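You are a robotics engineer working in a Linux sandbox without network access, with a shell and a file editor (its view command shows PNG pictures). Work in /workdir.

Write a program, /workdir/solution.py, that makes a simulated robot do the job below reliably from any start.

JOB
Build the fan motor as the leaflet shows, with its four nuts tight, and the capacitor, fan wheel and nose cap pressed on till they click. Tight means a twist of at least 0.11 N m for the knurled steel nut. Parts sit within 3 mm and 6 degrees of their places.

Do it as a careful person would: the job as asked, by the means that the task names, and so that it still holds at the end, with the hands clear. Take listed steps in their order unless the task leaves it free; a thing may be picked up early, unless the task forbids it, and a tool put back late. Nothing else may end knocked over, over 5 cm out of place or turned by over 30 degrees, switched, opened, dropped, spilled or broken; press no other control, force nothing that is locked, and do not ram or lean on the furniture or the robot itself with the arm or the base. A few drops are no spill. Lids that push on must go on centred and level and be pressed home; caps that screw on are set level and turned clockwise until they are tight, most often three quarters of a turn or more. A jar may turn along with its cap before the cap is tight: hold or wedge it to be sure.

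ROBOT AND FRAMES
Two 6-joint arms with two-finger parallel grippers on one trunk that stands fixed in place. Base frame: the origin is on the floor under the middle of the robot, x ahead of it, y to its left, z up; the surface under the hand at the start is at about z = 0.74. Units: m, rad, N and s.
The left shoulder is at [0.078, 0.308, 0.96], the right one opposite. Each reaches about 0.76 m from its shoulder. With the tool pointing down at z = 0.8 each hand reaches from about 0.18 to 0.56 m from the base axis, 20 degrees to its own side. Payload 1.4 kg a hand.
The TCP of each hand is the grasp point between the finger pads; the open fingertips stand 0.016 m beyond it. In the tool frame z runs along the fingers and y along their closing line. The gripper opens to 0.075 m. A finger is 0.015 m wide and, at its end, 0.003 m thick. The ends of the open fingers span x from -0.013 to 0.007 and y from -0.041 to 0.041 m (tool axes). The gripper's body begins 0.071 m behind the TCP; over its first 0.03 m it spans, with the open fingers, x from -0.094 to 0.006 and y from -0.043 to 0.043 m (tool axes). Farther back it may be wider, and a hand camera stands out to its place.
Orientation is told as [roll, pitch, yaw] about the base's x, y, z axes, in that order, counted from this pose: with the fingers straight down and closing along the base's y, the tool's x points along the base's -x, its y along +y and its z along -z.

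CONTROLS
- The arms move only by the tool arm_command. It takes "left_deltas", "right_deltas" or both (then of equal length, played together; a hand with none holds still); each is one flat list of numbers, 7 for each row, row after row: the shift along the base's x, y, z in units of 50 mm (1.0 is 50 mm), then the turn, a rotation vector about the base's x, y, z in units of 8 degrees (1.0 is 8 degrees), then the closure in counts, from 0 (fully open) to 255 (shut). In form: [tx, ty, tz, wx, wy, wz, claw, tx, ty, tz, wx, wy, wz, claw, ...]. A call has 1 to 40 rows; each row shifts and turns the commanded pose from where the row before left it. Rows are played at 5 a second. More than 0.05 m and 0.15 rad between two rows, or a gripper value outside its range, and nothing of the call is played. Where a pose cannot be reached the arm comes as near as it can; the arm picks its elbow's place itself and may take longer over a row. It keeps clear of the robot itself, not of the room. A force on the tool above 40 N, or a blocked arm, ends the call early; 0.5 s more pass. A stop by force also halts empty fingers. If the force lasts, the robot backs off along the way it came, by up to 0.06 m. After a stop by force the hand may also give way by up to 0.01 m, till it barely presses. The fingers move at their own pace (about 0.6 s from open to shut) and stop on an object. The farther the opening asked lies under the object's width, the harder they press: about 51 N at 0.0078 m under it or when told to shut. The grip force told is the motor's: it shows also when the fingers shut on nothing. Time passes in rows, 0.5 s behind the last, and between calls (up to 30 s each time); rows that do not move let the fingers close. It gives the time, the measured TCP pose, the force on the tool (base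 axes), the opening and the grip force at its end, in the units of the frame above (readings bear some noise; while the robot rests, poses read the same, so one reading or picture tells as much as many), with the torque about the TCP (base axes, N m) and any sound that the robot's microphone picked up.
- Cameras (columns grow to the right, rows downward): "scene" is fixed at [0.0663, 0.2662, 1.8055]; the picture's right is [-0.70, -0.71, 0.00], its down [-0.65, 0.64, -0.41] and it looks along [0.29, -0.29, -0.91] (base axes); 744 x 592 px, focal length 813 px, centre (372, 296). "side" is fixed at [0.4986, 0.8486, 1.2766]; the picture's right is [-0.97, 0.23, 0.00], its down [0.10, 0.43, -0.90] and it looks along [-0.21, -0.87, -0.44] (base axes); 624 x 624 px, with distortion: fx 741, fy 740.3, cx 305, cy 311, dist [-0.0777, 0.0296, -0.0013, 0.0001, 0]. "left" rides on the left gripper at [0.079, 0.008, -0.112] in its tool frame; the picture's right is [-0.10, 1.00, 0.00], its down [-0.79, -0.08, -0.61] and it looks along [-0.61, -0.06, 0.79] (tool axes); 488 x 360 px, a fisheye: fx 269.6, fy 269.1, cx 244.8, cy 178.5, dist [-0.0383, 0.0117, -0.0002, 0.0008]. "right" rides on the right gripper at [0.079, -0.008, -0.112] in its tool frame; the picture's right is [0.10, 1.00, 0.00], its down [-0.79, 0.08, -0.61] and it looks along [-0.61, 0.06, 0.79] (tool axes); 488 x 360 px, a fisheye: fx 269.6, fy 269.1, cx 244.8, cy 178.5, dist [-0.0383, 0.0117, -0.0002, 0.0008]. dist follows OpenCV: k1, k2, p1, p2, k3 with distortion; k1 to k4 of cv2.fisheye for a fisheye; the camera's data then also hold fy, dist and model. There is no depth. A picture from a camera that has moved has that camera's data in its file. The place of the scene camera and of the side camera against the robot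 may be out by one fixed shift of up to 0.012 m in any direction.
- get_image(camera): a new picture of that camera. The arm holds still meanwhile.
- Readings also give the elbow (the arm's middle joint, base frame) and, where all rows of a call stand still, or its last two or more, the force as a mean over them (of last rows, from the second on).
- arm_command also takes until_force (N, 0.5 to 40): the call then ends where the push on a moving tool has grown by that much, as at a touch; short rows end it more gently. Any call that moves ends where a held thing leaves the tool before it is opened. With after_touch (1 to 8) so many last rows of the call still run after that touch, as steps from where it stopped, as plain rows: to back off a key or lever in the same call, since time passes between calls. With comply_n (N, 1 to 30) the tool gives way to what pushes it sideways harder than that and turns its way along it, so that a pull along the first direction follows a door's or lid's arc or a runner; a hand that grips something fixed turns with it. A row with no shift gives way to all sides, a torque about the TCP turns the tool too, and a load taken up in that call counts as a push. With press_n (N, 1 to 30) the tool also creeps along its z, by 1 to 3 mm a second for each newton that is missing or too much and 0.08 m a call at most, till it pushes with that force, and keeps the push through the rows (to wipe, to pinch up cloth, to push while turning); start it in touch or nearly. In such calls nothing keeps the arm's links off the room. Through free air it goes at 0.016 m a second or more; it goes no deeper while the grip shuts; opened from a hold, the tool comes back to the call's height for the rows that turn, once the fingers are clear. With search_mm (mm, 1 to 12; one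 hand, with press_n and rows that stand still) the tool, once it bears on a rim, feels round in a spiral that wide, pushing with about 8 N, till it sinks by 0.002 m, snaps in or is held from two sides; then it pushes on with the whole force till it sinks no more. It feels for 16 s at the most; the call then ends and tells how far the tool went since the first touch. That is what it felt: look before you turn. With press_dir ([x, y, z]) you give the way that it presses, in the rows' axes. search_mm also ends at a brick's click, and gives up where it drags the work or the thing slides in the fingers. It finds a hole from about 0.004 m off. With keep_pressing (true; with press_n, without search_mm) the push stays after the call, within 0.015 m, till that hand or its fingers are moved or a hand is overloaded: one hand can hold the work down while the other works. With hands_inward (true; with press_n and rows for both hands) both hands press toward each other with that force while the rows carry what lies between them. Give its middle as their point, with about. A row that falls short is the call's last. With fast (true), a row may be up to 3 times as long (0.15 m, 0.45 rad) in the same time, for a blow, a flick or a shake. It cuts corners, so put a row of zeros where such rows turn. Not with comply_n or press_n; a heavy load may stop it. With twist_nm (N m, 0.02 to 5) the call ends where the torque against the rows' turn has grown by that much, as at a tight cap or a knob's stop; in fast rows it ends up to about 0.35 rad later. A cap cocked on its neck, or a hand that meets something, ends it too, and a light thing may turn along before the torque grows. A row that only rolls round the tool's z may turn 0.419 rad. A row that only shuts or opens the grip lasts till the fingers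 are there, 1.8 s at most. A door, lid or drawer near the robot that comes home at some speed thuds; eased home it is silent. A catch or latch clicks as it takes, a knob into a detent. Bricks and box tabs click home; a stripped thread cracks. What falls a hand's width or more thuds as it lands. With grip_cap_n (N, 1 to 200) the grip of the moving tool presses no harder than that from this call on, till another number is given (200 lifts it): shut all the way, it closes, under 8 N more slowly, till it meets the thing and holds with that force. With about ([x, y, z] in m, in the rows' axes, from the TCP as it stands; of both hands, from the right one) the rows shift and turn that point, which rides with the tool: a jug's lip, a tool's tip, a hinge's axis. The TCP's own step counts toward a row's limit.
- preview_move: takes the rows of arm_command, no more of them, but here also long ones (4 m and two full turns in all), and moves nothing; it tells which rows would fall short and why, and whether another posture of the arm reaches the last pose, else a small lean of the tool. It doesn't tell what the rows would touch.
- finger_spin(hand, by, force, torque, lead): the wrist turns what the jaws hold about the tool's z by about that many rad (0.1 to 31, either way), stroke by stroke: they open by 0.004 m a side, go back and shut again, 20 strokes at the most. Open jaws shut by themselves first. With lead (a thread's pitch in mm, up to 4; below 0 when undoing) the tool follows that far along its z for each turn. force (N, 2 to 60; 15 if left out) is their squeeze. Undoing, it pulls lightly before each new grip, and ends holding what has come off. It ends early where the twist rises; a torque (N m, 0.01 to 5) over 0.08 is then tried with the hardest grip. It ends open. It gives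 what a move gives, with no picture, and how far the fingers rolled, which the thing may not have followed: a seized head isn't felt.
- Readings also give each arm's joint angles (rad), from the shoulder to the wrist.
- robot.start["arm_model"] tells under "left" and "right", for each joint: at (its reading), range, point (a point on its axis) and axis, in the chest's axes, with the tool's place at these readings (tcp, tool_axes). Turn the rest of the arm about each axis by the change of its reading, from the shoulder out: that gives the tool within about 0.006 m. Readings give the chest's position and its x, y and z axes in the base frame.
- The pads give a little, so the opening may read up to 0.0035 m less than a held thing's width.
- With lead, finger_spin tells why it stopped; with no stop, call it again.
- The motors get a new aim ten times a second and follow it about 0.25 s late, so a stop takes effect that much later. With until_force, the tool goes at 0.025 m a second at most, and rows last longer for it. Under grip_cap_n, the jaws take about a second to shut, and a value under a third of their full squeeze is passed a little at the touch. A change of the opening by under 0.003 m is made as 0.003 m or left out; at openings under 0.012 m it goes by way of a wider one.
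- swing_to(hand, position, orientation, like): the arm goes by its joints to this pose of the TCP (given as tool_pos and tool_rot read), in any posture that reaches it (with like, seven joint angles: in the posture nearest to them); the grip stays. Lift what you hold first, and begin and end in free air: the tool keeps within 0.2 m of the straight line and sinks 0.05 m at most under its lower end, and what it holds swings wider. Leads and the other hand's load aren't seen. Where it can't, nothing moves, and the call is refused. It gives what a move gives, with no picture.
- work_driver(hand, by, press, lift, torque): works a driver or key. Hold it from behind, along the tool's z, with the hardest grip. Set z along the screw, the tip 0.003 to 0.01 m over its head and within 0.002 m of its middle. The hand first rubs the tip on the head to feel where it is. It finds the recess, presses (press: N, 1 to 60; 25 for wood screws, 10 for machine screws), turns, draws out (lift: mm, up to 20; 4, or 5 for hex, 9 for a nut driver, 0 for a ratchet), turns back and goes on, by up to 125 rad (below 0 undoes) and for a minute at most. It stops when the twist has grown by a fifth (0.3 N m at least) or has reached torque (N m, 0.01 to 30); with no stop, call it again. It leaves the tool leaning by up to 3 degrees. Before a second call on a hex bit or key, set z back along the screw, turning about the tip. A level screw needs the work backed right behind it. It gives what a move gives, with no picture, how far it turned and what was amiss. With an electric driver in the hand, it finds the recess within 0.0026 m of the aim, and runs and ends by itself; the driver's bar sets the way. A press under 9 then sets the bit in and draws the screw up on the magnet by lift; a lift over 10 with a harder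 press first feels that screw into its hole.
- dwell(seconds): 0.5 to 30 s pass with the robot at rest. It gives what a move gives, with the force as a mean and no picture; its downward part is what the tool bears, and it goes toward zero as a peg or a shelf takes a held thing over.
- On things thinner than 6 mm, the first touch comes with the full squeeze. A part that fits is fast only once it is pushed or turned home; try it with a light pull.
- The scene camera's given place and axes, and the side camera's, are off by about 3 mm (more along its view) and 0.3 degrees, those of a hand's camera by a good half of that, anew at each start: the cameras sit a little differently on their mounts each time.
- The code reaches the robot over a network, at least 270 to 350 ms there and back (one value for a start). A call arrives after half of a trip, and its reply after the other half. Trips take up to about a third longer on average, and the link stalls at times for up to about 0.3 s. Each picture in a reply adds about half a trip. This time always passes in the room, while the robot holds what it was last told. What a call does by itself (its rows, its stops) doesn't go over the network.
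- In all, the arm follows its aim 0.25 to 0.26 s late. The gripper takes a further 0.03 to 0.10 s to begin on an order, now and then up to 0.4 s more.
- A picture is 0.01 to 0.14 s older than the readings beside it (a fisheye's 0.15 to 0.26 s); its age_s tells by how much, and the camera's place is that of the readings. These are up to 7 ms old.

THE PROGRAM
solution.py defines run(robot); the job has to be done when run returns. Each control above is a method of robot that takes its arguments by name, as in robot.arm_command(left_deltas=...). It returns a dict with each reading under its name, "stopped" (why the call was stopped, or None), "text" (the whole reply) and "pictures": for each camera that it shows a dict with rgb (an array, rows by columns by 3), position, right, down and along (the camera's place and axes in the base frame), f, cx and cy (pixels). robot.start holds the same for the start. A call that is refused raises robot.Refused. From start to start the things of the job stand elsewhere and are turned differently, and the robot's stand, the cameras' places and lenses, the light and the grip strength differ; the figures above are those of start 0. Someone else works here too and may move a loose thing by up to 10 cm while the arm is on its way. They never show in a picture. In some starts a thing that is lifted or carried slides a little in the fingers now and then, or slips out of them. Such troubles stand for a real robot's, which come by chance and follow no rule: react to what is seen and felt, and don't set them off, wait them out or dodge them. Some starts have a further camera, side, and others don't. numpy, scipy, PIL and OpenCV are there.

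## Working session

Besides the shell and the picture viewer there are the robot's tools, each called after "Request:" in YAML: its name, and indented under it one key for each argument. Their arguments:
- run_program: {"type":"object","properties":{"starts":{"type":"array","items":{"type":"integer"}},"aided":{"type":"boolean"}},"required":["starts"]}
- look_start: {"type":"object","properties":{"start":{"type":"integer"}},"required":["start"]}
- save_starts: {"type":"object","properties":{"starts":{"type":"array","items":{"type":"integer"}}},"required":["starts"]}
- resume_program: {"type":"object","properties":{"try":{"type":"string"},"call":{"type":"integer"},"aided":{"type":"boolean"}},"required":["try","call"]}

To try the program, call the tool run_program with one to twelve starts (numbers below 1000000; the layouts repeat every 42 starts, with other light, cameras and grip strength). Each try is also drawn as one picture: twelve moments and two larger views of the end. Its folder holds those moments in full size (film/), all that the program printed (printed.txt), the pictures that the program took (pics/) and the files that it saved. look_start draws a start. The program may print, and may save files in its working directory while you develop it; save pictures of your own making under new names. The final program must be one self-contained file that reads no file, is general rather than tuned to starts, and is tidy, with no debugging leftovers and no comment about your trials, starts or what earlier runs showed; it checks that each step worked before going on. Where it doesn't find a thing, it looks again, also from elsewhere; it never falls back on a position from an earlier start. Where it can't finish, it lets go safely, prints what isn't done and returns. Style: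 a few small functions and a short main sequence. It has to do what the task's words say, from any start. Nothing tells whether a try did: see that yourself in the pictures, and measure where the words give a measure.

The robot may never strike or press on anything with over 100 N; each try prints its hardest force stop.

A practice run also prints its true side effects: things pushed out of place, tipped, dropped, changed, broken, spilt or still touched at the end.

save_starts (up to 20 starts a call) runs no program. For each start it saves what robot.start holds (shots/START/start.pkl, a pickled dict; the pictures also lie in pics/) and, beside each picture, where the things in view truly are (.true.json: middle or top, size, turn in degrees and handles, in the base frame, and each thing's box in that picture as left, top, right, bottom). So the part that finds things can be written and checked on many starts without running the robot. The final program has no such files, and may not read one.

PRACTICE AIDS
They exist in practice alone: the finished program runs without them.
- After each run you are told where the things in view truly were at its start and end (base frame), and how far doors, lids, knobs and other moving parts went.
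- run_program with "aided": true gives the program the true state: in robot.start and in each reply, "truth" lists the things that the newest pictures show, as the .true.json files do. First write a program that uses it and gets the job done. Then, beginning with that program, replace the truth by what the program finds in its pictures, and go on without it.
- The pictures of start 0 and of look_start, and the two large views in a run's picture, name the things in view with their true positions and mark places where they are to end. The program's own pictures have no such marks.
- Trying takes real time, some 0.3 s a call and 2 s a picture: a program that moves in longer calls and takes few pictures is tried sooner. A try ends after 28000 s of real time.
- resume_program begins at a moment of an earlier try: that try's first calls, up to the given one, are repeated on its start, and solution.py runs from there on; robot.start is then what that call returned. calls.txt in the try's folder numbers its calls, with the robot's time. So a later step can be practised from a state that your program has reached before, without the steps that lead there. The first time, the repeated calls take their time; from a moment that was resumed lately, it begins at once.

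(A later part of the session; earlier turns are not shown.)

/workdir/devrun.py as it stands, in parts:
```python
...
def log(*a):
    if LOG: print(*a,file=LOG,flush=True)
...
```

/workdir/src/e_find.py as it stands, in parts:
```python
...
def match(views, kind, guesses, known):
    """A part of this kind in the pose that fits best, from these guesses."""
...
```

```bash
cd /workdir && cat > t80.py <<'E'
import re,glob,ast
import numpy as np
for f in sorted(glob.glob('runs/036_start*/log.txt')):
    print('==',f); n=0
    rec={}
    for l in open(f):
        l=l.strip()
        m=re.match(r'(hover|nut down|nut rubbed|nut turned|tug)\s*(.*)',l)
        if l.startswith('TROUBLE') or l.startswith('MZ') or l.startswith('late') : print('   ',l[:100])
        if not m: continue
        br=re.findall(r'\[([^\]]*)\]',m.group(2)); v=[np.array([float(x) for x in b.replace(',',' ').split()]) for b in br]
        rec[m.group(1)]=v
        if m.group(1)=='tug' and 'nut turned' in rec:
            n+=1
            if n>12: break
            t=v[0]
            print('  nudge %5.1f %4.1f hoverz %4.1f down %4.1f rub %4.1f turned z %4.1f xy %4.1f | tug lat %4.1f z %4.1f rot %.1f Fz %5.1f'%(*rec['hover'][0],rec['hover'][1][2],rec['nut down'][0][2],rec['nut rubbed'][0][2],rec['nut turned'][0][2],np.hypot(*rec['nut turned'][0][:2]),np.hypot(*t[:2]),t[2],np.hypot(*t[3:5]),v[1][2]))
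E
python3 t80.py
```

```text
== runs/036_start211/log.txt
    TROUBLE no hand can take the nut to its place call 76
  nudge   3.9  0.0 hoverz  7.1 down  5.1 rub  5.3 turned z  5.2 xy  3.9 | tug lat  7.2 z  3.4 rot 0.2 Fz  -0.3
  nudge   0.0  0.0 hoverz  7.4 down  3.9 rub  3.5 turned z  3.3 xy  1.3 | tug lat  3.6 z  1.6 rot 0.8 Fz  -7.4
  nudge  -1.5  0.0 hoverz  8.7 down  5.1 rub  3.5 turned z  3.3 xy  3.2 | tug lat  3.2 z  1.8 rot 1.3 Fz  -2.4
  nudge   1.5  0.0 hoverz  9.0 down  3.4 rub  2.9 turned z  3.0 xy  1.3 | tug lat  4.2 z  1.4 rot 1.3 Fz  -5.7
  nudge   0.0  0.0 hoverz  7.4 down  4.8 rub  4.9 turned z  4.7 xy  5.6 | tug lat  7.4 z  3.6 rot 0.3 Fz  -1.4
  nudge   0.0  1.2 hoverz  8.5 down  3.4 rub  3.4 turned z  3.2 xy  2.9 | tug lat  4.1 z  1.7 rot 1.0 Fz  -8.3
  nudge   0.0 -1.2 hoverz  9.4 down  4.6 rub  4.6 turned z  2.9 xy  2.0 | tug lat  3.6 z  2.2 rot 0.8 Fz  -7.7
  nudge  -3.0  0.0 hoverz  7.9 down  4.6 rub  4.7 turned z  3.3 xy  4.6 | tug lat  3.7 z  1.2 rot 0.9 Fz  -3.7
  nudge   3.0  0.0 hoverz  7.7 down  2.9 rub  3.0 turned z  2.9 xy  1.1 | tug lat  4.3 z  1.4 rot 1.1 Fz  -4.2
    TROUBLE a nut does not go on its stud call 194
  nudge   0.0  0.0 hoverz  9.3 down  7.5 rub  6.5 turned z  5.7 xy  5.8 | tug lat  4.7 z  1.5 rot 1.1 Fz   1.9
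  nudge  -1.5  0.0 hoverz  8.3 down  5.8 rub  6.1 turned z  5.8 xy  1.9 | tug lat  3.7 z  1.8 rot 0.4 Fz   4.1
  nudge   1.5  0.0 hoverz  9.0 down  6.8 rub -4.0 turned z -2.4 xy  6.4 | tug lat  8.7 z -1.0 rot 0.4 Fz   0.4
== runs/036_start217/log.txt
    TROUBLE no hand can take the capacitor to its place call 28
    TROUBLE no hand can take the capacitor to its place call 34
    TROUBLE the left arm fell short call 90
    TROUBLE the left arm fell short call 97
    TROUBLE the left arm fell short call 101
    TROUBLE the left arm fell short call 105
    TROUBLE the left arm fell short call 111
== runs/036_start225/log.txt
    TROUBLE the nut lies in another way call 63
  nudge   3.9  0.0 hoverz  8.8 down  6.5 rub  6.4 turned z  6.4 xy  2.2 | tug lat  6.9 z  5.1 rot 0.4 Fz   0.8
  nudge   0.0  0.0 hoverz  8.6 down  4.1 rub  4.0 turned z  3.9 xy  1.8 | tug lat  3.8 z  1.7 rot 0.9 Fz  -1.6
  nudge  -1.5  0.0 hoverz  7.0 down  5.1 rub  4.4 turned z  4.6 xy  2.0 | tug lat  4.6 z  3.3 rot 1.2 Fz -10.2
  nudge   1.5  0.0 hoverz  9.2 down  7.1 rub  7.0 turned z  5.9 xy  3.5 | tug lat  2.8 z  2.4 rot 0.7 Fz  -1.1
  nudge   0.0  0.0 hoverz  6.8 down  5.7 rub  5.9 turned z  5.6 xy  1.9 | tug lat  2.8 z  2.6 rot 0.7 Fz  -4.0
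  nudge   0.0  1.2 hoverz  7.7 down  6.5 rub  6.5 turned z  6.0 xy  1.9 | tug lat  3.9 z  3.2 rot 0.9 Fz  -6.0
  nudge   0.0 -1.2 hoverz  7.1 down  6.2 rub  5.9 turned z  6.8 xy  1.0 | tug lat  4.1 z  3.1 rot 0.9 Fz  -7.2
  nudge  -3.0  0.0 hoverz  8.8 down  6.9 rub  6.8 turned z  7.0 xy  5.4 | tug lat  5.5 z  3.0 rot 0.5 Fz -10.9
  nudge   3.0  0.0 hoverz  7.2 down  5.8 rub  5.8 turned z  6.1 xy  2.3 | tug lat  5.1 z  3.3 rot 1.0 Fz  -9.3
    TROUBLE a nut does not go on its stud call 205
  nudge   0.0  0.0 hoverz  8.6 down  2.5 rub -0.2 turned z -0.8 xy  0.9 | tug lat  7.1 z  2.7 rot 0.4 Fz  -2.1
  nudge  -1.5  0.0 hoverz  7.3 down  2.6 rub -0.2 turned z -0.3 xy  2.3 | tug lat  7.5 z  3.2 rot 0.1 Fz  -2.2
  nudge   1.5  0.0 hoverz  7.5 down  2.6 rub -0.1 turned z  0.1 xy  0.9 | tug lat  8.2 z  5.7 rot 0.4 Fz  -0.5
== runs/036_start228/log.txt
    TROUBLE the arm does not get there call 61
    TROUBLE the arm does not get there call 77
    TROUBLE the nut lies in another way call 186
    TROUBLE the nut lies in another way call 191
    TROUBLE the nut lies in another way call 196
    TROUBLE the arm does not get there call 204
  nudge   3.9  0.0 hoverz  8.6 down  5.4 rub  5.0 turned z  4.7 xy  2.5 | tug lat  8.0 z  4.0 rot 0.1 Fz  -1.6
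  nudge   0.0  0.0 hoverz  7.7 down  2.9 rub  2.9 turned z  2.8 xy  1.6 | tug lat  3.9 z  1.6 rot 0.8 Fz  -8.3
  nudge  -1.5  0.0 hoverz  8.3 down  6.9 rub  7.1 turned z  6.6 xy  2.7 | tug lat  6.3 z  2.5 rot 0.8 Fz  -8.1
  nudge   1.5  0.0 hoverz  9.2 down  7.6 rub  7.7 turned z  7.6 xy  3.2 | tug lat  3.8 z  2.6 rot 0.8 Fz   2.5
  nudge   0.0  0.0 hoverz  9.0 down  7.5 rub  7.0 turned z  7.2 xy  2.4 | tug lat  4.2 z  2.7 rot 1.2 Fz   3.1
  nudge   0.0  1.2 hoverz  9.0 down  7.6 rub  7.5 turned z  7.0 xy  3.8 | tug lat  3.9 z  2.6 rot 0.8 Fz   3.6
  nudge   0.0 -1.2 hoverz  9.0 down  6.3 rub  6.0 turned z  5.8 xy  5.9 | tug lat  5.9 z  0.0 rot 0.6 Fz   5.2
  nudge  -3.0  0.0 hoverz  9.1 down  7.5 rub  7.6 turned z  6.9 xy  2.5 | tug lat  2.0 z  2.2 rot 1.3 Fz  -3.3
    TROUBLE a nut came off its stud call 321
  nudge   0.0  0.0 hoverz  9.8 down  5.7 rub -3.3 turned z -3.3 xy 10.7 | tug lat  8.9 z -0.6 rot 0.7 Fz  -0.7
  nudge  -1.5  0.0 hoverz  9.8 down  6.5 rub  2.3 turned z  2.6 xy  5.2 | tug lat  7.6 z -0.6 rot 0.9 Fz  -1.5
  nudge   1.5  0.0 hoverz  5.2 down  5.3 rub  5.9 turned z  6.9 xy  3.2 | tug lat  2.8 z  1.6 rot 0.9 Fz  -2.1
  nudge   0.0  0.0 hoverz  6.3 down  3.8 rub  4.1 turned z  4.0 xy  0.3 | tug lat  3.2 z  1.9 rot 1.3 Fz  -9.2
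== runs/036_start235/log.txt
    TROUBLE the core is not where it was call 32
  nudge   3.9  0.0 hoverz  9.4 down  5.7 rub  1.9 turned z  3.3 xy  6.0 | tug lat  9.8 z  6.1 rot 0.6 Fz  -0.5
  nudge   0.0  0.0 hoverz  8.1 down  6.8 rub  7.1 turned z  7.2 xy  6.7 | tug lat  8.0 z  5.3 rot 0.4 Fz  -1.0
  nudge  -1.5  0.0 hoverz  9.0 down  5.2 rub  5.0 turned z  4.4 xy  2.5 | tug lat  3.4 z  2.2 rot 1.2 Fz  -8.4
  nudge   1.5  0.0 hoverz  7.9 down  6.5 rub  6.9 turned z  6.4 xy  5.3 | tug lat  7.5 z  2.5 rot 0.2 Fz  -2.4
  nudge   0.0  0.0 hoverz  9.4 down  6.0 rub  6.4 turned z  6.3 xy  5.6 | tug lat  7.5 z  5.9 rot 0.1 Fz   1.0
  nudge   0.0  1.2 hoverz  7.8 down  4.2 rub  4.4 turned z  4.1 xy  1.9 | tug lat  4.2 z  1.7 rot 0.9 Fz  -5.6
  nudge   0.0 -1.2 hoverz  9.6 down  6.4 rub  6.5 turned z  6.4 xy  4.0 | tug lat  8.6 z  6.4 rot 0.4 Fz  -1.2
  nudge  -3.0  0.0 hoverz  8.4 down  4.4 rub  4.8 turned z  3.8 xy  4.4 | tug lat  3.9 z  1.9 rot 0.8 Fz  -6.8
  nudge   3.0  0.0 hoverz  7.3 down  6.1 rub  6.3 turned z  3.9 xy  5.6 | tug lat  7.7 z  4.4 rot 0.3 Fz   0.0
    TROUBLE a nut does not go on its stud call 210
  nudge   0.0  0.0 hoverz  9.0 down  7.0 rub  7.1 turned z  4.4 xy  3.5 | tug lat  8.4 z  5.4 rot 0.1 Fz   1.2
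  nudge  -1.5  0.0 hoverz  8.6 down  7.4 rub  7.2 turned z  4.5 xy  4.9 | tug lat  7.8 z  5.4 rot 0.3 Fz  -1.3
  nudge   1.5  0.0 hoverz  8.8 down  7.1 rub  0.7 turned z -0.6 xy  6.5 | tug lat  8.6 z  4.8 rot 0.1 Fz  -0.4
== runs/036_start240/log.txt
    TROUBLE no hand can take the nut to its place call 65
    TROUBLE no hand can take the nut to its place call 100
    TROUBLE the nut lies in another way call 110
  nudge   3.9  0.0 hoverz  8.5 down  5.7 rub  5.7 turned z  5.7 xy  2.7 | tug lat  8.1 z  3.8 rot 0.4 Fz  -2.5
  nudge   0.0  0.0 hoverz  8.7 down  3.6 rub  3.8 turned z  3.4 xy  0.9 | tug lat  4.1 z  1.4 rot 0.8 Fz  -6.6
  nudge  -1.5  0.0 hoverz  7.7 down  4.3 rub  3.6 turned z  3.7 xy  1.4 | tug lat  4.1 z  2.7 rot 1.2 Fz -10.6
  nudge   1.5  0.0 hoverz  6.5 down  5.3 rub  5.0 turned z  5.9 xy  1.0 | tug lat  3.7 z  1.8 rot 0.9 Fz  -8.4
  nudge   0.0  0.0 hoverz  7.0 down  5.6 rub  6.2 turned z  6.6 xy  1.4 | tug lat  5.5 z  2.0 rot 0.5 Fz  -9.8
  nudge   0.0  1.2 hoverz  7.5 down  6.5 rub  5.6 turned z  5.3 xy  1.4 | tug lat  3.7 z  2.1 rot 1.3 Fz  -8.7
  nudge   0.0 -1.2 hoverz  7.6 down  6.3 rub  6.9 turned z  6.8 xy  3.5 | tug lat  4.2 z  2.3 rot 0.8 Fz -10.5
  nudge  -3.0  0.0 hoverz  8.7 down  7.4 rub  7.0 turned z  5.8 xy  7.2 | tug lat  3.7 z  2.4 rot 1.2 Fz  -7.5
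  nudge   3.0  0.0 hoverz  6.5 down  5.2 rub  5.3 turned z  4.9 xy  4.2 | tug lat  3.7 z  2.8 rot 1.3 Fz  -2.2
    TROUBLE a nut does not go on its stud call 255
  nudge   0.0  0.0 hoverz  8.8 down  3.3 rub  2.0 turned z  2.3 xy  1.9 | tug lat  7.4 z  3.4 rot 0.0 Fz  -2.2
  nudge  -1.5  0.0 hoverz  9.0 down  1.0 rub  0.9 turned z  0.6 xy  0.9 | tug lat  5.9 z  2.6 rot 0.1 Fz  -1.6
  nudge   1.5  0.0 hoverz  7.5 down  0.8 rub  1.0 turned z  1.7 xy  1.9 | tug lat  7.6 z  2.7 rot 0.1 Fz  -1.4
== runs/036_start241/log.txt
    TROUBLE the nut lies in another way call 87
    TROUBLE no hand can take the nut to its place call 112
  nudge  -3.9  0.0 hoverz 10.8 down  4.3 rub  4.1 turned z  3.9 xy  3.0 | tug lat  2.3 z  1.3 rot 0.9 Fz  -1.1
    MZ [9, 9, 6, 2, 6]
  nudge  -3.9  0.0 hoverz 10.8 down  4.3 rub  4.1 turned z  3.9 xy  3.0 | tug lat  4.0 z  2.4 rot 0.6 Fz  -5.9
    late tug False
  nudge   0.0  0.0 hoverz  8.1 down  4.6 rub  4.5 turned z  3.7 xy  0.3 | tug lat  3.3 z  2.3 rot 0.5 Fz  -6.2
  nudge  -1.5  0.0 hoverz  8.6 down  4.2 rub  4.3 turned z  3.8 xy  1.8 | tug lat  2.4 z  2.0 rot 0.9 Fz  -3.5
  nudge   1.5  0.0 hoverz  7.6 down  4.5 rub  4.4 turned z  4.3 xy  1.4 | tug lat  3.9 z  1.4 rot 0.5 Fz  -8.0
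  nudge   0.0  0.0 hoverz  7.4 down  5.2 rub  4.9 turned z  5.2 xy  0.4 | tug lat  3.4 z  3.0 rot 0.8 Fz -13.3
  nudge   0.0  1.2 hoverz  8.7 down  7.2 rub  7.1 turned z  7.9 xy  1.9 | tug lat  5.4 z  2.8 rot 0.5 Fz  -4.9
  nudge   0.0 -1.2 hoverz  8.8 down  6.9 rub  6.3 turned z  6.6 xy  2.0 | tug lat  4.3 z  2.3 rot 0.6 Fz   0.1
  nudge  -3.0  0.0 hoverz  8.6 down  6.3 rub  6.2 turned z  6.3 xy  3.4 | tug lat  3.9 z  2.2 rot 0.5 Fz  -4.6
  nudge   3.0  0.0 hoverz  7.7 down  6.4 rub  6.0 turned z  5.7 xy  2.9 | tug lat  4.0 z  2.6 rot 0.7 Fz   2.4
    TROUBLE a nut does not go on its stud call 269
    TROUBLE the right arm stopped in row 20 (right hand): the force on the tool passed its limit at 40 N
    TROUBLE the right arm stopped in row 4 (right hand): the force on the tool passed its limit at 40 N 
    TROUBLE the right arm stopped in row 4 (right hand): the force on the tool passed its limit at 46 N 
    TROUBLE the right arm stopped in row 4 (right hand): the force on the tool passed its limit at 43 N 
    TROUBLE the right arm stopped in row 4 (right hand): the force on the tool passed its limit at 46 N 
== runs/036_start242/log.txt
    TROUBLE the nut lies in another way call 87
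  nudge  -3.9  0.0 hoverz  8.0 down  6.1 rub  4.8 turned z  4.5 xy  2.8 | tug lat  2.7 z  1.7 rot 1.3 Fz  -3.2
  nudge   0.0  0.0 hoverz  7.8 down  6.8 rub  6.9 turned z  6.3 xy  3.6 | tug lat  7.4 z  3.6 rot 0.3 Fz  -0.7
  nudge  -1.5  0.0 hoverz  7.7 down  4.9 rub  5.0 turned z  4.8 xy  1.0 | tug lat  3.1 z  2.2 rot 1.3 Fz  -3.8
  nudge   1.5  0.0 hoverz  8.1 down  7.0 rub  6.7 turned z  4.4 xy  6.0 | tug lat  7.6 z  3.9 rot 0.3 Fz  -1.1
  nudge   0.0  0.0 hoverz  8.6 down  4.8 rub  4.7 turned z  4.6 xy  0.9 | tug lat  3.2 z  2.0 rot 0.9 Fz  -2.7
  nudge   0.0  1.2 hoverz  8.2 down  4.6 rub  4.4 turned z  4.3 xy  0.8 | tug lat  3.7 z  1.8 rot 1.1 Fz  -7.4
  nudge   0.0 -1.2 hoverz  7.2 down  4.4 rub  4.5 turned z  4.2 xy  0.8 | tug lat  2.6 z  2.1 rot 1.3 Fz  -6.9
  nudge  -3.0  0.0 hoverz  8.4 down  4.7 rub  4.7 turned z  4.2 xy  2.9 | tug lat  2.6 z  1.9 rot 1.4 Fz  -5.1
  nudge   3.0  0.0 hoverz  8.4 down  6.3 rub  6.1 turned z  4.0 xy  4.3 | tug lat  8.0 z  3.5 rot 0.3 Fz  -1.5
    TROUBLE a nut does not go on its stud call 220
  nudge   0.0  0.0 hoverz  7.8 down  4.3 rub  4.1 turned z  3.2 xy  1.3 | tug lat  4.2 z  2.0 rot 0.8 Fz  -5.9
  nudge  -1.5  0.0 hoverz 10.4 down  7.6 rub  7.3 turned z  6.6 xy  4.7 | tug lat  6.0 z  2.0 rot 0.8 Fz  -4.1
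  nudge   1.5  0.0 hoverz  9.3 down  8.2 rub  7.7 turned z  1.1 xy  7.6 | tug lat  7.2 z  4.1 rot 0.2 Fz  -0.1
== runs/036_start246/log.txt
    TROUBLE the nut lies in another way call 168
    TROUBLE the fingers missed the nut call 200
  nudge  -3.9  0.0 hoverz  7.3 down  6.1 rub  4.7 turned z  4.2 xy  3.7 | tug lat  3.0 z  1.3 rot 1.1 Fz  -5.1
  nudge   0.0  0.0 hoverz  5.2 down  4.7 rub  4.9 turned z  4.5 xy  0.3 | tug lat  3.4 z  3.1 rot 1.3 Fz  -5.6
  nudge  -1.5  0.0 hoverz  9.1 down  3.9 rub  4.0 turned z  3.9 xy  1.9 | tug lat  3.0 z  2.0 rot 1.1 Fz  -3.8
  nudge   1.5  0.0 hoverz  6.7 down  4.7 rub  4.6 turned z  4.1 xy  0.3 | tug lat  3.4 z  2.1 rot 0.8 Fz   0.6
  nudge   0.0  0.0 hoverz  7.9 down  4.7 rub  4.6 turned z  4.1 xy  1.3 | tug lat  3.6 z  1.9 rot 0.8 Fz  -5.3
  nudge   0.0  1.2 hoverz  7.3 down  5.0 rub  4.9 turned z  4.8 xy  1.5 | tug lat  4.0 z  3.4 rot 1.1 Fz  -4.0
  nudge   0.0 -1.2 hoverz  9.7 down  7.8 rub  8.0 turned z  5.5 xy  4.5 | tug lat  8.3 z  0.7 rot 0.2 Fz  -0.7
  nudge  -3.0  0.0 hoverz  8.6 down  7.0 rub  4.3 turned z  3.7 xy  9.7 | tug lat  2.8 z  0.9 rot 1.3 Fz   5.8
    MZ [7, 4, 10, 6, -4]
  nudge  -3.0  0.0 hoverz  8.6 down  7.0 rub  4.3 turned z  3.7 xy  9.7 | tug lat  3.6 z  1.2 rot 1.1 Fz  -6.6
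    late tug False
    TROUBLE the nut is not where it was call 339
  nudge   0.0  0.0 hoverz  6.4 down  5.8 rub  5.7 turned z  5.1 xy  1.4 | tug lat  3.4 z  2.4 rot 0.5 Fz  -6.5
  nudge  -1.5  0.0 hoverz  7.5 down  5.0 rub  5.1 turned z  4.9 xy  1.4 | tug lat  3.3 z  2.4 rot 0.6 Fz  -4.2
  nudge   1.5  0.0 hoverz  7.8 down  6.2 rub  6.3 turned z  4.1 xy  4.6 | tug lat  8.5 z  2.6 rot 0.1 Fz  -1.4
== runs/036_start268/log.txt
  nudge  -3.9  0.0 hoverz  8.5 down  5.2 rub  5.4 turned z  3.7 xy  3.6 | tug lat  3.9 z  1.8 rot 0.9 Fz  -6.9
  nudge   0.0  0.0 hoverz  7.0 down  4.2 rub  4.0 turned z  3.9 xy  1.6 | tug lat  3.3 z  1.5 rot 1.4 Fz  -6.2
  nudge  -1.5  0.0 hoverz  7.7 down  5.3 rub  4.0 turned z  3.4 xy  2.8 | tug lat  3.7 z  1.5 rot 1.0 Fz  -6.9
  nudge   1.5  0.0 hoverz  7.9 down  4.0 rub  3.9 turned z  3.5 xy  0.1 | tug lat  3.4 z  1.6 rot 1.3 Fz  -8.9
  nudge   0.0  0.0 hoverz  9.0 down  4.9 rub  5.1 turned z  5.5 xy  5.3 | tug lat  7.7 z  3.4 rot 0.4 Fz  -1.7
  nudge   0.0  1.2 hoverz  8.3 down  3.8 rub  4.0 turned z  3.9 xy  1.0 | tug lat  3.4 z  1.1 rot 1.1 Fz  -7.0
  nudge   0.0 -1.2 hoverz  8.4 down  3.9 rub  3.8 turned z  3.7 xy  1.4 | tug lat  2.7 z  1.8 rot 1.6 Fz  -3.5
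  nudge  -3.0  0.0 hoverz  8.1 down  5.4 rub  4.3 turned z  4.0 xy  4.0 | tug lat  2.3 z  1.8 rot 0.9 Fz  -4.0
    MZ [9, 11, 10, 5, 8]
  nudge  -3.0  0.0 hoverz  8.1 down  5.4 rub  4.3 turned z  4.0 xy  4.0 | tug lat  3.0 z  0.8 rot 1.3 Fz  -4.8
    late tug False
  nudge   0.0  0.0 hoverz  8.3 down  5.1 rub  4.9 turned z  4.8 xy  1.6 | tug lat  3.9 z  2.1 rot 0.6 Fz  -8.8
  nudge  -1.5  0.0 hoverz  8.2 down  4.5 rub  4.5 turned z  4.2 xy  2.1 | tug lat  3.4 z  1.5 rot 0.5 Fz  -9.0
  nudge   1.5  0.0 hoverz  9.1 down  4.7 rub  4.5 turned z  4.2 xy  0.4 | tug lat  3.1 z  1.7 rot 0.5 Fz  -6.4
```

```bash
cd /workdir
cut -c1-200 runs/036_start217/log.txt | grep -v "^   " | head -90; cat src/h_plan.py
```

```text
  ends capacitor 0.66 96.5 | 0.58 76.3 |
  ends nut 0.73 34.1 | 0.49 27.8 |
  ends nut 0.59 30.2 | 0.42 24.9 |
  ends nut 0.57 22.3 | 0.43 19.9 |
  ends nut 0.34 7.3 | 0.34 8.0 |
  found bearing plate at [60.0, -170.0, 12.0] tilt 0 yaw 0 q 0.62
  found felt ring at [-10.0, 140.0, 10.0] tilt 1 yaw 0 q 0.71
  found fan wheel at [10.0, -309.0, 19.0] tilt 0 yaw 120 q 0.74
  found core at [67.0, 205.0, 18.0] tilt 0 yaw 100 q 0.73
  found bronze bush at [92.0, -12.0, 10.0] tilt 0 yaw 0 q 0.63
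  found red collar at [73.0, 104.0, 7.0] tilt 0 yaw 0 q 0.71
  found capacitor at [-193.0, 5.0, 6.0] tilt 95 yaw -106 q 0.66
  found sleeve at [-121.0, 219.0, 9.0] tilt 0 yaw 0 q 0.72
  found sleeve at [-39.0, 305.0, 9.0] tilt 0 yaw 0 q 0.71
  found sleeve at [-118.0, -68.0, 9.0] tilt 0 yaw 0 q 0.65
  found sleeve at [95.0, 279.0, 9.0] tilt 0 yaw 0 q 0.64
  found nut at [-221.0, -197.0, -3.0] tilt 0 yaw 0 q 0.73
  found nut at [-97.0, -311.0, 8.0] tilt 0 yaw 0 q 0.58
  found nut at [-101.0, -148.0, 8.0] tilt 0 yaw 0 q 0.57
  found rotor at [-20.0, 252.0, 34.0] tilt 0 yaw 0 q 0.69
  found nose cap at [-45.0, -441.0, -3.0] tilt 155 yaw 128 q 0.71
  found nut at [-196.0, 24.0, -3.0] tilt 90 yaw 121 q 0.42
CHECKPOINT survey28 call 28 t 78.0 real 297 cpu 56
===== 01capacitor
TROUBLE no hand can take the capacitor to its place call 28
CHECKPOINT trouble28 call 28 t 78.0 real 345 cpu 75
  ends capacitor 0.58 46.9 | 0.53 40.2 |
  again capacitor at [-194.0, 5.0, 7.0] tilt 90 yaw -107 q 0.57
TROUBLE no hand can take the capacitor to its place call 34
CHECKPOINT trouble34 call 34 t 119.5 real 426 cpu 94
  ends capacitor 0.53 33.5 | 0.43 31.0 |
  again capacitor at [-194.0, 6.0, 5.0] tilt 52 yaw 71 q 0.53
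MOVE mat 27.4 capacitor at [-194.0, 6.0, 5.0] tilt 52 yaw 71 right head -18 lean -15 q [0.6, 0.4, 0.8, 0.5, 0.3, 0.9] -> right head 90 lean -32 q [1.0, 0.8, 0.2, 1.0, -0.2, -0.5] capacitor at [-150.0,
  refit capacitor q 0.41 n 70 [0.3, -0.6, 0.0, 0.5, -0.1, 2.7]
  other capacitor at [-195.0, 5.0, 7.0] tilt 89 yaw 73 0.40 own 0.36
  ends capacitor 0.36 14.9 | 0.31 14.4 |
  refit capacitor q 0.41 n 48 [0.2, -0.8, 0.0, 0.1, -0.1, 0.7]
  gap 36.4 force 58.7
  refit capacitor q 0.57 n 39 [0.6, -0.3, 0.1, -0.0, -0.1, 0.3]
  hold off plan [-1.7, -0.1, -0.4, 0.1, -0.0, -0.3]
  watch firm 0.40 n 88 [-0.1, -0.1, 0.0, -0.0, -0.0, 0.2] slid 0.38 [-0.1, -0.1, 0.5, 0.4, 1.3, 1.2]
  far 0.47 [7.0, -1.5, -8.2, -6.2, -22.4, -1.5]
  watch firm 0.47 n 87 [0.1, -0.1, 0.1, 0.1, -0.0, 0.1] slid 0.54 [0.1, -0.2, 1.7, 1.3, 0.0, -0.1]
  ends capacitor 0.62 49.3 | 0.53 44.0 |
  again capacitor at [-150.0, -23.0, 7.0] tilt 89 yaw -1 q 0.62
MOVE hand 13.7 capacitor at [-150.0, -23.0, 7.0] tilt 89 yaw -1 left head -91 lean 0 q [-1.2, 1.2, -0.8, 1.2, -0.0, 0.4] -> left head 0 lean 89 q [-1.1, 0.5, 0.9, -1.4, 1.1, 0.0] capacitor at [-20.0, 
  refit capacitor q 0.60 n 98 [-0.6, -0.3, 0.1, 0.7, -0.4, 1.8]
  other   own 0.55
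  ends capacitor 0.55 39.9 | 0.55 33.2 |
  refit capacitor q 0.56 n 110 [-0.2, -0.2, 0.0, 0.1, -0.1, -0.6]
  gap 36.1 force 58.9
  refit capacitor q 0.51 n 116 [-0.1, -0.3, 0.9, 1.1, -0.0, 0.2]
  hold off plan [-0.6, -0.2, -1.3, -0.0, 1.2, -0.2]
  watch firm 0.56 n 107 [-0.1, 0.0, 0.0, 0.1, -0.1, 0.2] slid 0.56 [-0.1, 0.2, 0.3, 0.8, -0.1, 0.3]
  watch firm 0.55 n 108 [0.1, 0.1, -0.0, 0.1, 0.2, 0.1] slid 0.62 [0.1, 0.2, 0.0, 0.2, 1.5, 0.4]
MOVE seat 4.0 capacitor at [-21.0, 117.0, 153.0] tilt 2 yaw 90 right head 90 lean 20 q [0.7, 0.5, -0.2, 1.0, 0.3, -0.8] -> right head 0 lean 17 q [0.4, 0.4, 0.5, 0.4, -0.1, 0.3] 
  refit capacitor q 0.71 n 52 [2.0, -0.9, 1.3, -0.1, -1.5, 0.3]
  refit capacitor q 0.77 n 56 [-0.0, -0.4, 0.4, -0.0, -0.2, -0.4]
  gap 14.0 force 59.5
  refit capacitor q 0.78 n 58 [0.2, 0.5, 0.1, -0.4, -0.0, -0.5]
  hold off plan [0.5, -0.2, 0.7, 0.2, 0.7, 0.4]
TROUBLE the left arm fell short call 90
CHECKPOINT trouble90 call 90 t 284.1 real 755 cpu 130
TROUBLE the left arm fell short call 97
CHECKPOINT trouble97 call 97 t 302.2 real 790 cpu 133
REFUSED swing_to it found no way there; nothing moved
REFUSED swing_to it found no way there; nothing moved
TROUBLE the left arm fell short call 101
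CHECKPOINT trouble101 call 101 t 310.2 real 807 cpu 135
REFUSED swing_to it found no way there; nothing moved
REFUSED swing_to it found no way there; nothing moved
TROUBLE the left arm fell short call 105
CHECKPOINT trouble105 call 105 t 316.8 real 822 cpu 136
FAILED Traceback (most recent call last):
  File "solution.py", line 1617, in install
  File "solution.py", line 1588, in clear_hands
  File "solution.py", line 1409, in set_down
  File "solution.py", line 944, in travel
  File "solution.py", line 992, in park
  File "solution.py", line 976, in cross
  File "solution.py", line 792, in play
<run_path>.Trouble: the left arm fell short

During handling of the above exception, another exception occurred:

Traceback (most recent call last):
  File "solution.py", line 1734, in go_on
  File "solution.py", line 1625, in install
  File "solution.py", line 1710, in log_trouble
RuntimeError: too many troubles
# ---------------------------------------------------------------- choosing a grasp and a way

LEANS = np.array([frame(turn=-Y * lean * DEG) for lean in range(-35, 56, 5)])
TIPS = np.array([(0.007, 0, 0.016), (-0.0055, 0, 0.016)])
PINCH = np.array([-0.001, 0, 0.009])
TO_TAKE, TO_FREE = 0.012, 0.006  # how much wider than a part the fingers open
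MEETING = [(0.37, 0, 0.92), (0.31, 0, 0.92)]  # where the hands meet, in the robot's frame
BACK_OFF = frame(-0.07 * Z)  # how a hand draws back from the other
Move = namedtuple("Move", "cost arm width hold goal way", defaults=(np.inf, None, None, None, None, None))


def cheapest(moves):
    return min(moves, key=lambda move: move.cost, default=Move())


def spun(pose, turns):
    """The poses that look like this one."""
    return np.array([pose @ frame(turn=Z * k * 2 * np.pi / turns) for k in range(turns)])


def grasps(kind, pose):
    """The tool poses that grip a part, and the widths between the fingers."""
    tools, widths = [], []
    for width, height, axis in kind.grips:
        if axis is None and abs(pose[2, 2]) > 0.8:
            axes = spun(pose, ROUND)[:, :3, 1]
        else:
            axes = np.outer((1, -1), unit(np.cross(pose[:3, 2], Z)) if axis is None else pose[:3, :3] @ axis)
        place = carry(pose, Z * height)
        floor = floor_at(place)
        sunk = min(0.0055, place[2] - floor - MM)
        for across in axes[np.abs(axes[:, 2]) < 0.3]:
            upright, back = np.eye(4), unit(np.cross(Z, across))
            upright[:3, :3] = np.c_[back, across, np.cross(back, across)]
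            leaning = upright @ LEANS
            rise = (leaning[:, 2, :3] @ (PINCH - TIPS).T).max(1, keepdims=True) - sunk
            step = (floor_at(place - 0.016 * back) - floor_at(place + 0.016 * back)) * (floor < 0)  # keeps off the mat's edge
            leaning[:, :3, 3] = place - leaning[:, :3, :3] @ PINCH + Z * (rise + 0.18 * abs(step)) + 0.27 * step * back
            tools, widths = tools + list(leaning), widths + [width] * len(LEANS)
    return np.array(tools).reshape(-1, 4, 4), widths


def crowding(world, bodies, poses):
    """A cost that grows as the bodies, on a way through some poses, come near to things; infinite where they touch."""
    cost = 0
    for pose in poses:
        gaps = world.gaps_to(bodies, pose)
        if gaps.min() < 0.3 * MM:
            return np.inf
        cost = max(cost, 3 * np.exp(-gaps / (1.5 * MM)).sum() + np.exp(-gaps.min() / (5 * MM)))
        if gaps.min() > 0.012:
            break
    return cost


class Planner:
    """Weighs the ways to get one part to its seat."""

    def __init__(self, cell, part, seat):
        self.cell, self.part, self.kind, self.memory = cell, part, part.kind, {}
        self.seats = raised(cell.motor @ spun(seat, self.kind.turns), self.kind.drop)
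        self.room = cell.room(cell.arms[0], but=part)
        self.world, self.trunk = Obstacles(self.room), Obstacles(self.room[-1:])

    def crowded(self, tool, width, spare):
        key = (width, spare, (tool * 1e4 + 0.37).round().astype(int).tobytes())
        if key not in self.memory:
            way = (self.cell.arms[0].above(tool, height) for height in (0, 0.012, 0.025, 0.04, 0.06))
            fingers = swept_hand(width - MM, width + spare)
            self.memory[key] = crowding(self.world, fingers, way)
            if tool[0, 3] < self.room[-1][1][0, 3] + 0.35:  # the robot shies away from its own trunk
                self.memory[key] += 600 * (0.02 - self.trunk.gaps_to(fingers, tool).min())
        return self.memory[key]

    def taking(self, arm, tool, width, pose, itself):
        """The cost of a grasp: for what is near the hand, and for the share of the part that its camera cannot see."""
        eye = (arm.above(tool, 0.02) @ arm.mount)[:3, 3]
        return (crowding(itself, swept_hand(width + TO_TAKE, width + TO_TAKE), [tool, raised(tool, 0.015)])
                + self.crowded(tool, width, TO_TAKE) + 6 * hidden(self.room, eye, carry(pose, self.kind.solids[0].points)).mean())

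    def shunned(self, arm, tools):
        """A cost for tool poses like those in which the arm has failed."""
        return sum(3 * np.exp(-(((tools - tool) * (1.6, 1.6, 1.6, 30)) ** 2).sum((-1, -2)))
                   for other, tool in self.cell.failed if other is arm)

    def best(self, pose, goals, extras, way, arms=None, beside=()):
        """The best move from a pose to one of some goals, which have extra costs. The bodies beside go with the part."""
        best, kind = Move(), self.kind
        itself = Obstacles(moved(pose, [(kind.solids, np.eye(4)), *beside]))
        picks, widths = grasps(kind, pose)
        turns = (0, -0.4, -0.8) if kind is NUT and way == "seat" else (0,)
        grips = inv(pose) @ picks
        if way == "mat" and kind.turns == ROUND:  # any of its diameters may be the one that it is tilted about
            grips = np.array([frame(turn=-Z * np.arctan2(grip[1, 1], grip[0, 1])) @ grip for grip in grips])
        places = np.array([goals[:, None] @ frame(turn=Z * turn) @ grips for turn in turns])
        lean = None if way == "hand" else 20 * DEG
        after = places[0] @ BACK_OFF if way == "hand" else raised(places[0], 0.03 if way == "mat" else kind.depth + 0.02)
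        for arm in arms or self.cell.arms:
            costs = strain(arm, picks) + strain(arm, raised(picks, 0.03)) + extras[:, None]
            costs += self.shunned(arm, picks) + self.shunned(arm, places[0])
            if way == "hand":
                costs[places[0, ..., 1, 2] * np.sign(arm.shoulder[1, 3]) > 0.1] = np.inf  # the wrist keeps to its own side
            if way == "seat":
                costs += 8 * (places[0, ..., 2, 2] > -0.73)  # the wrist yields where the fingers lean far
            if len(turns) > 1:
                costs[:, picks[:, 2, 0] > -0.1] = np.inf  # only a view from the side shows which way up a nut is
            able = np.isfinite(costs)
            costs[able] += strain(arm, places[:, able], lean).mean(0) + strain(arm, after[able], lean)
            taking = {}
            for g, k in zip(*np.unravel_index(np.argsort(costs, axis=None), costs.shape)):
                cost, width = costs[g, k], widths[k]
                if cost >= best.cost:
                    break
                if way != "seat" and k not in taking:
                    taking[k] = self.taking(arm, picks[k], width, pose, itself)
                for place in places[:, g, k]:
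                    if cost + taking.get(k, 0) < best.cost:
                        cost += self.crowded(place, width, TO_FREE) / len(turns)
                if cost < best.cost and k not in taking:
                    taking[k] = self.taking(arm, picks[k], width, pose, itself)
                if cost + taking.get(k, 0) < best.cost:
                    hold = inv(picks[k]) @ pose
                    best = Move(cost + taking[k], arm, width, hold, places[0, g, k] @ hold, way)
        return best

    def to_seat(self, pose, **limits):
        """The best move of an upright part to its seat."""
        return self.best(pose, self.seats, np.zeros(len(self.seats)), "seat", **limits) if pose[2, 2] > 0.8 else Move()

    def meetings(self):
        """For each giving arm: the poses in which the other hand can take the part, their costs, and that hand."""
        found = []
        for giver, taker in itertools.permutations(self.cell.arms):
            last = self.to_seat(self.seats[0], arms=[taker])
            tools = np.vstack([hand_poses(carry(taker.base, point), np.arange(-12, 12) * 15 * DEG, [0, 0.2, 0.4])
                               for point in MEETING])
            for hold in spun(last.hold, min(self.kind.turns, 12)) if last.arm else []:
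                waiting = moved(inv(hold), hand(last.width + TO_TAKE) + [(CAMERA, np.eye(4))])
                costs = 2 * strain(taker, tools) + last.cost
                found.append((giver, (tools @ hold)[costs < last.cost + 6], costs[costs < last.cost + 6], waiting))
        return found

    def to_hand(self, pose):
        """The best move of a part that lies on the mat to where the other hand can take it upright."""
        if floor_at(carry(pose, self.kind.middle)) < 0:
            return Move()
        return cheapest(self.best(pose, goals, costs, "hand", [giver], waiting) for giver, goals, costs, waiting in self.meetings)

    def free_spots(self):
        """A few places on the mat, far apart, with room to set the part down."""
        spots = np.mgrid[-0.15:0.08:0.02, -0.3:0.3:0.02, 0:1].reshape(3, -1).T
        points = self.world.points[(self.world.points[:, 2] > 0) & (self.world.points[:, 2] < 0.15)]
        room = cdist(spots[:, :2], points[:, :2]).min(1) - self.kind.radius
        chosen = []
        while room.max() > 0.015 and len(chosen) < 7:
            chosen.append(spots[np.argmax(np.minimum(room, 0.05) - 0.05 * np.abs(spots[:, 1]) - (room <= 0.015))])
            room[np.linalg.norm(spots - chosen[-1], axis=1) < 0.075] = 0
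        return chosen

    def stages(self, tilt, ways):
        """Poses in which to let go of the part so that it comes to rest with a tilt; with the costs from there on."""
        kind, goals, extras = self.kind, [], []
        slips = [0, 20, -20][:3 if kind.lying else 1] + [40, -40] * (kind is NOSE)
        for spot in self.free_spots():
            cost = None
            for yaw in range(0, 360, 45 if tilt else 15):
                if cost is None or tilt or kind.turns < ROUND:
                    cost = cheapest(way(resting(kind, spot, tilt, yaw)) for way in ways).cost + 5
                for slip in slips:
                    alike = spun(resting(kind, spot, tilt + slip, yaw), 2 if tilt % 180 else 1)
                    goals, extras = goals + list(alike), extras + [cost + 0.15 * abs(slip)] * len(alike)
        return np.array(goals).reshape(-1, 4, 4), np.array(extras)

    def next_move(self):
        """The move to the seat; or, where that is awkward, to a place from which it is easier."""
        kind, pose = self.kind, self.part.pose
        ways = [lambda start: self.to_seat(start) if kind.stands or start[2, 2] > 0.8 else self.to_hand(start)]
        move = ways[0](pose)
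        for tilt in [0] * kind.stands + kind.lying + [180] * int(pose[2, 2] < -0.8):
            if move.cost < 5 + 10 * len(ways):
                break
            goals, extras = self.stages(tilt, ways)
            ways.append(functools.partial(self.best, goals=goals, extras=extras, way="mat"))
            move = cheapest([move, ways[-1](pose)])
        return move


def widest_arc(cell, nut):
    """The arm and its tool poses, in clockwise order, for the widest stroke round a nut at its seat."""
    width = NUT.grips[0][0]
    tools = grasps(NUT, cell.motor @ nut.seat)[0].reshape(ROUND, -1, 4, 4)[::-1, 7:]
    world, fingers = Obstacles(cell.room(cell.arms[0], but=nut)), swept_hand(width - MM, width + TO_FREE + MM)
    strains = np.array([strain(arm, tools) for arm in cell.arms])
    for k in np.argwhere(np.isfinite(strains).any(0)):
        gap = world.gaps_to(fingers, tools[tuple(k)]).min()
        strains[(..., *k)] += np.inf if gap < 1.5 * MM else 4 * np.exp(-gap / (2 * MM))
    arcs = [(strains[a, steps % ROUND, lean].max() + 40 / count, a, lean, steps % ROUND)
            for a, first, lean in np.argwhere(np.isfinite(strains)) for count in range(2, 11)
            for steps in [np.arange(first, first + count + 1)]]
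    cost, a, lean, steps = min(arcs, key=lambda arc: arc[0], default=(np.inf,) * 4)
    if cost == np.inf:
        raise Trouble("no hand has room to turn a nut")
    return cell.arms[a], tools[steps, lean]
```

```bash
cd /workdir && sed -n 84,100p runs/036_start217/calls.txt | cut -c1-330; grep -n -A14 "gap 14.0" runs/036_start217/log.txt | cut -c1-260; ls runs/036_start217 | head -30; cat devrun.py | head -120
```

```text
84 268.5 s arm_command
85 269.8 s arm_command
86 272.3 s arm_command
87 272.7 s get_image
88 279.1 s arm_command
89 283.1 s arm_command
90 284.1 s swing_to
91 285.2 s swing_to
92 286.3 s swing_to
93 288.1 s arm_command
94 297.3 s arm_command
95 298.4 s arm_command
96 301.1 s arm_command
97 302.2 s swing_to
98 303.7 s swing_to
99 304.7 s arm_command
100 308.2 s arm_command
122:  gap 14.0 force 59.5
123-   look q 0.60 n 263 [-0.8, 0.9, -0.5, -0.1, 0.1, 0.2]
124-  refit capacitor q 0.78 n 58 [0.2, 0.5, 0.1, -0.4, -0.0, -0.5]
125-  hold off plan [0.5, -0.2, 0.7, 0.2, 0.7, 0.4]
126-   cross ends [-10.5  20. ] margin 1.9 top 0.434
127-TROUBLE the left arm fell short call 90
128-CHECKPOINT trouble90 call 90 t 284.1 real 755 cpu 130
129-   cross ends [-3.5 20. ] margin -4.2 top -1.000
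130-TROUBLE the left arm fell short call 97
131-CHECKPOINT trouble97 call 97 t 302.2 real 790 cpu 133
132-REFUSED swing_to it found no way there; nothing moved
133-   cross ends [12.7 20. ] margin 2.0 top 0.448
134-REFUSED swing_to it found no way there; nothing moved
135-TROUBLE the left arm fell short call 101
136-CHECKPOINT trouble101 call 101 t 310.2 real 807 cpu 135
calls.txt
ck_fail.pkl
ck_survey28.pkl
ck_trouble101.pkl
ck_trouble105.pkl
ck_trouble28.pkl
ck_trouble34.pkl
ck_trouble90.pkl
ck_trouble97.pkl
film
film.png
log.txt
pics
poses.pkl
printed.txt
s_01capacitor.jpg
solution.py
views_28.pkl
views_34.pkl
views_40.pkl
views_63.pkl
import pickle, time, os, sys, traceback
np.set_printoptions(suppress=True,linewidth=200)
T0=time.time(); LIMIT=dict(troubles=2,each=1,real=3600)
class Spy:
    def __init__(s,r,n=0): s._r=r; s.n=n; s.start=r.start; s.Refused=r.Refused; s.t=0
    def __getattr__(s,name):
        f=getattr(s._r,name)
        def g(**k):
            s.n+=1
            if time.time()-T0>LIMIT['real']: raise RuntimeError('out of real time')
            try: out=f(**k)
            except s.Refused as e: log('REFUSED',name,str(e)[:200]); s.n-=1; raise
            s.t=out.get('time',s.t)
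            if out.get('heard'): log('  HEARD',out['heard'],'call',s.n)
            return out
        return g
KINDS={k.name:k for k in STEPS}
def save(cell,name):
    st=dict(n=cell.robot.n,motor=cell.motor,parts=[(p.kind.name,p.pose,p.seat,p.home,p.quality) for p in cell.parts],
        arms=[{k:(cell.parts.index(v) if k=='part' and v else {a:b for a,b in v.items() if a!='pictures'} if k=='reply' else v) for k,v in a.__dict__.items() if k!='robot'} for a in cell.arms])
    pickle.dump(st,open(f'ck_{name}.pkl','wb')); log('CHECKPOINT',name,'call',cell.robot.n,'t',cell.robot.t,'real',round(time.time()-T0),'cpu',round(time.process_time()))
def load(robot,path):
    st=pickle.load(open(path,'rb')); cell=Cell.__new__(Cell); cell.robot=Spy(robot,st['n']); cell.motor=st['motor']; cell.parts=[]; cell.duds=[]; cell.failed=[]; cell.turns=itertools.cycle((.9,-.9,0))
    for n,pose,seat,*home in st['parts']: p=Part(KINDS[n],pose); p.quality=home[1] if len(home)>1 else .5; p.seat=seat; p.home=home[0] if home else None; cell.parts.append(p)
    cell.arms=[]
    for d in st['arms']:
        a=Arm.__new__(Arm); a.__dict__.update(d); a.robot=cell.robot; a.__dict__.setdefault('lead',np.zeros(6)); a.__dict__.setdefault('clicked',False)
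        if a.part is not None: a.part=cell.parts[a.part]
        a.adopt(a.errors,a.doubt); cell.arms.append(a)
    return cell
def tool_txt(arm,T):
    y=T[:3,1]; h=np.arctan2(-y[0],y[1])
    return '%s head %d lean %d q %s'%(arm.side,h/DEG,np.arctan2(T[:2,2]@[np.cos(h),np.sin(h)],-T[2,2])/DEG,arm.angles_to(T).round(1).tolist())
SHOTS=[]; NAME=['x']
LOG=open('log.txt','w') if 'dev' not in globals() else None
def log(*a):
    if LOG: print(*a,file=LOG,flush=True)
def pose_txt(p): return '%s at %s tilt %d yaw %d'%(p.kind.name,(p.middle*1000).round().tolist(),np.arccos(np.clip(p.pose[2,2],-1,1))/DEG,np.arctan2(p.pose[1,0],p.pose[0,0])/DEG)
def log_move(part,m):
    direct=m.way=='seat'
    if m.arm: log('MOVE',m.way,'%.1f'%m.cost,pose_txt(part),tool_txt(m.arm,part.pose@inv(m.hold)),'->',tool_txt(m.arm,m.goal@inv(m.hold)),'' if direct else pose_txt(Part(part.kind,m.goal)))
def keep_views(views,name): pickle.dump([({k:(cv2.imencode('.png',x)[1] if k=='rgb' else x) for k,x in v.lens.items()},v.pose,[p for _,p in v.riders]) for v in views],open(name,'wb'))
def log_survey(cell,views):
    for p in cell.loose(): log('  found',pose_txt(p),'q %.2f'%p.quality)
    keep_views(views,'views_%d.pkl'%cell.robot.n); save(cell,'survey%d'%cell.robot.n)
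def log_found(cell,views,part):
    p=cell.parts[0]; new=p.kind is part.kind and p.seat is None and not hasattr(p,'old'); log('  again',pose_txt(p) if new else 'none','q %.2f'%p.quality)
    for q in cell.parts: q.old=1
    keep_views(views,'views_%d.pkl'%cell.robot.n)
    for v in views: log_shot(cell,v,p if new else part,'again')
def log_trouble(cell,t):
    log('TROUBLE',t,'call',cell.robot.n); save(cell,'trouble%d'%cell.robot.n); LIMIT['troubles']-=1
    if LIMIT['troubles']<0: raise RuntimeError('too many troubles')
def log_shot(cell,view,part,text,pose=None):
    if not LOG: return
    pose=part.pose if pose is None else pose
    with open('poses.pkl','ab') as f: pickle.dump((cell.robot.n,text,view.pose,[p for _,p in view.riders],part.kind.name,pose,cell.motor),f)
    r=max(40,min(80,int(part.kind.radius*1000*2.2)))
    im=draw(view,[[(part.kind.solids,pose)]],100/r,(carry(pose,part.kind.middle),r,r),[]); im=cv2.resize(im,(200,200))
    cv2.putText(im,'%d %s'%(cell.robot.n,text),(3,13),0,.45,(0,255,255),1,cv2.LINE_AA); SHOTS.append(im)
def dump(name='shots.jpg',cols=7):
    if not SHOTS: return
    M=np.zeros(((len(SHOTS)+cols-1)//cols*200,cols*200,3),np.uint8)
    for k,i in enumerate(SHOTS): M[k//cols*200:k//cols*200+200,k%cols*200:k%cols*200+200]=i
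    cv2.imwrite(name,M); SHOTS.clear()
def chatty():
    loc=Arm.locate
    def locate(self,*a,**k):
        fit,st=loc(self,*a,**k); log('   look q %.2f n %d'%(fit.quality,fit.count),six(fit.step)); return fit,st
    Arm.locate=locate
def go_on(cell,only=None,stop=None):
    """dev main loop: installs what is not yet seated"""
    for n,(kind,k) in enumerate([(kind,k) for kind in STEPS for k in range(len(kind.seats))]):
        if k<sum(p.kind is kind and p.seat is not None for p in cell.parts) or only and kind not in only: continue
        name='%02d%s'%(n,kind.name.split()[-1]); log('=====',name)
        LIMIT['troubles']=LIMIT['each']
        try: install(cell,kind,kind.seats[k])
        except Exception as e:
            log('FAILED',traceback.format_exc()); print('FAILED',name,repr(e)); save(cell,'fail')
            if kind not in (CAPACITOR,FELT,SLEEVE,NUT,COLLAR) or 'real time' in repr(e): return
            try: clear_hands(cell)
            except Exception as e: log('FAILED',traceback.format_exc()); return
        finally: dump('s_%s.jpg'%name)
        save(cell,name)
        if stop and name.startswith(stop): break
    for arm in cell.arms: cell.park(arm)
    print('done')
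def begin(robot):
    cell=Cell(Spy(robot)); cell.find_bench(); chatty(); return cell
```

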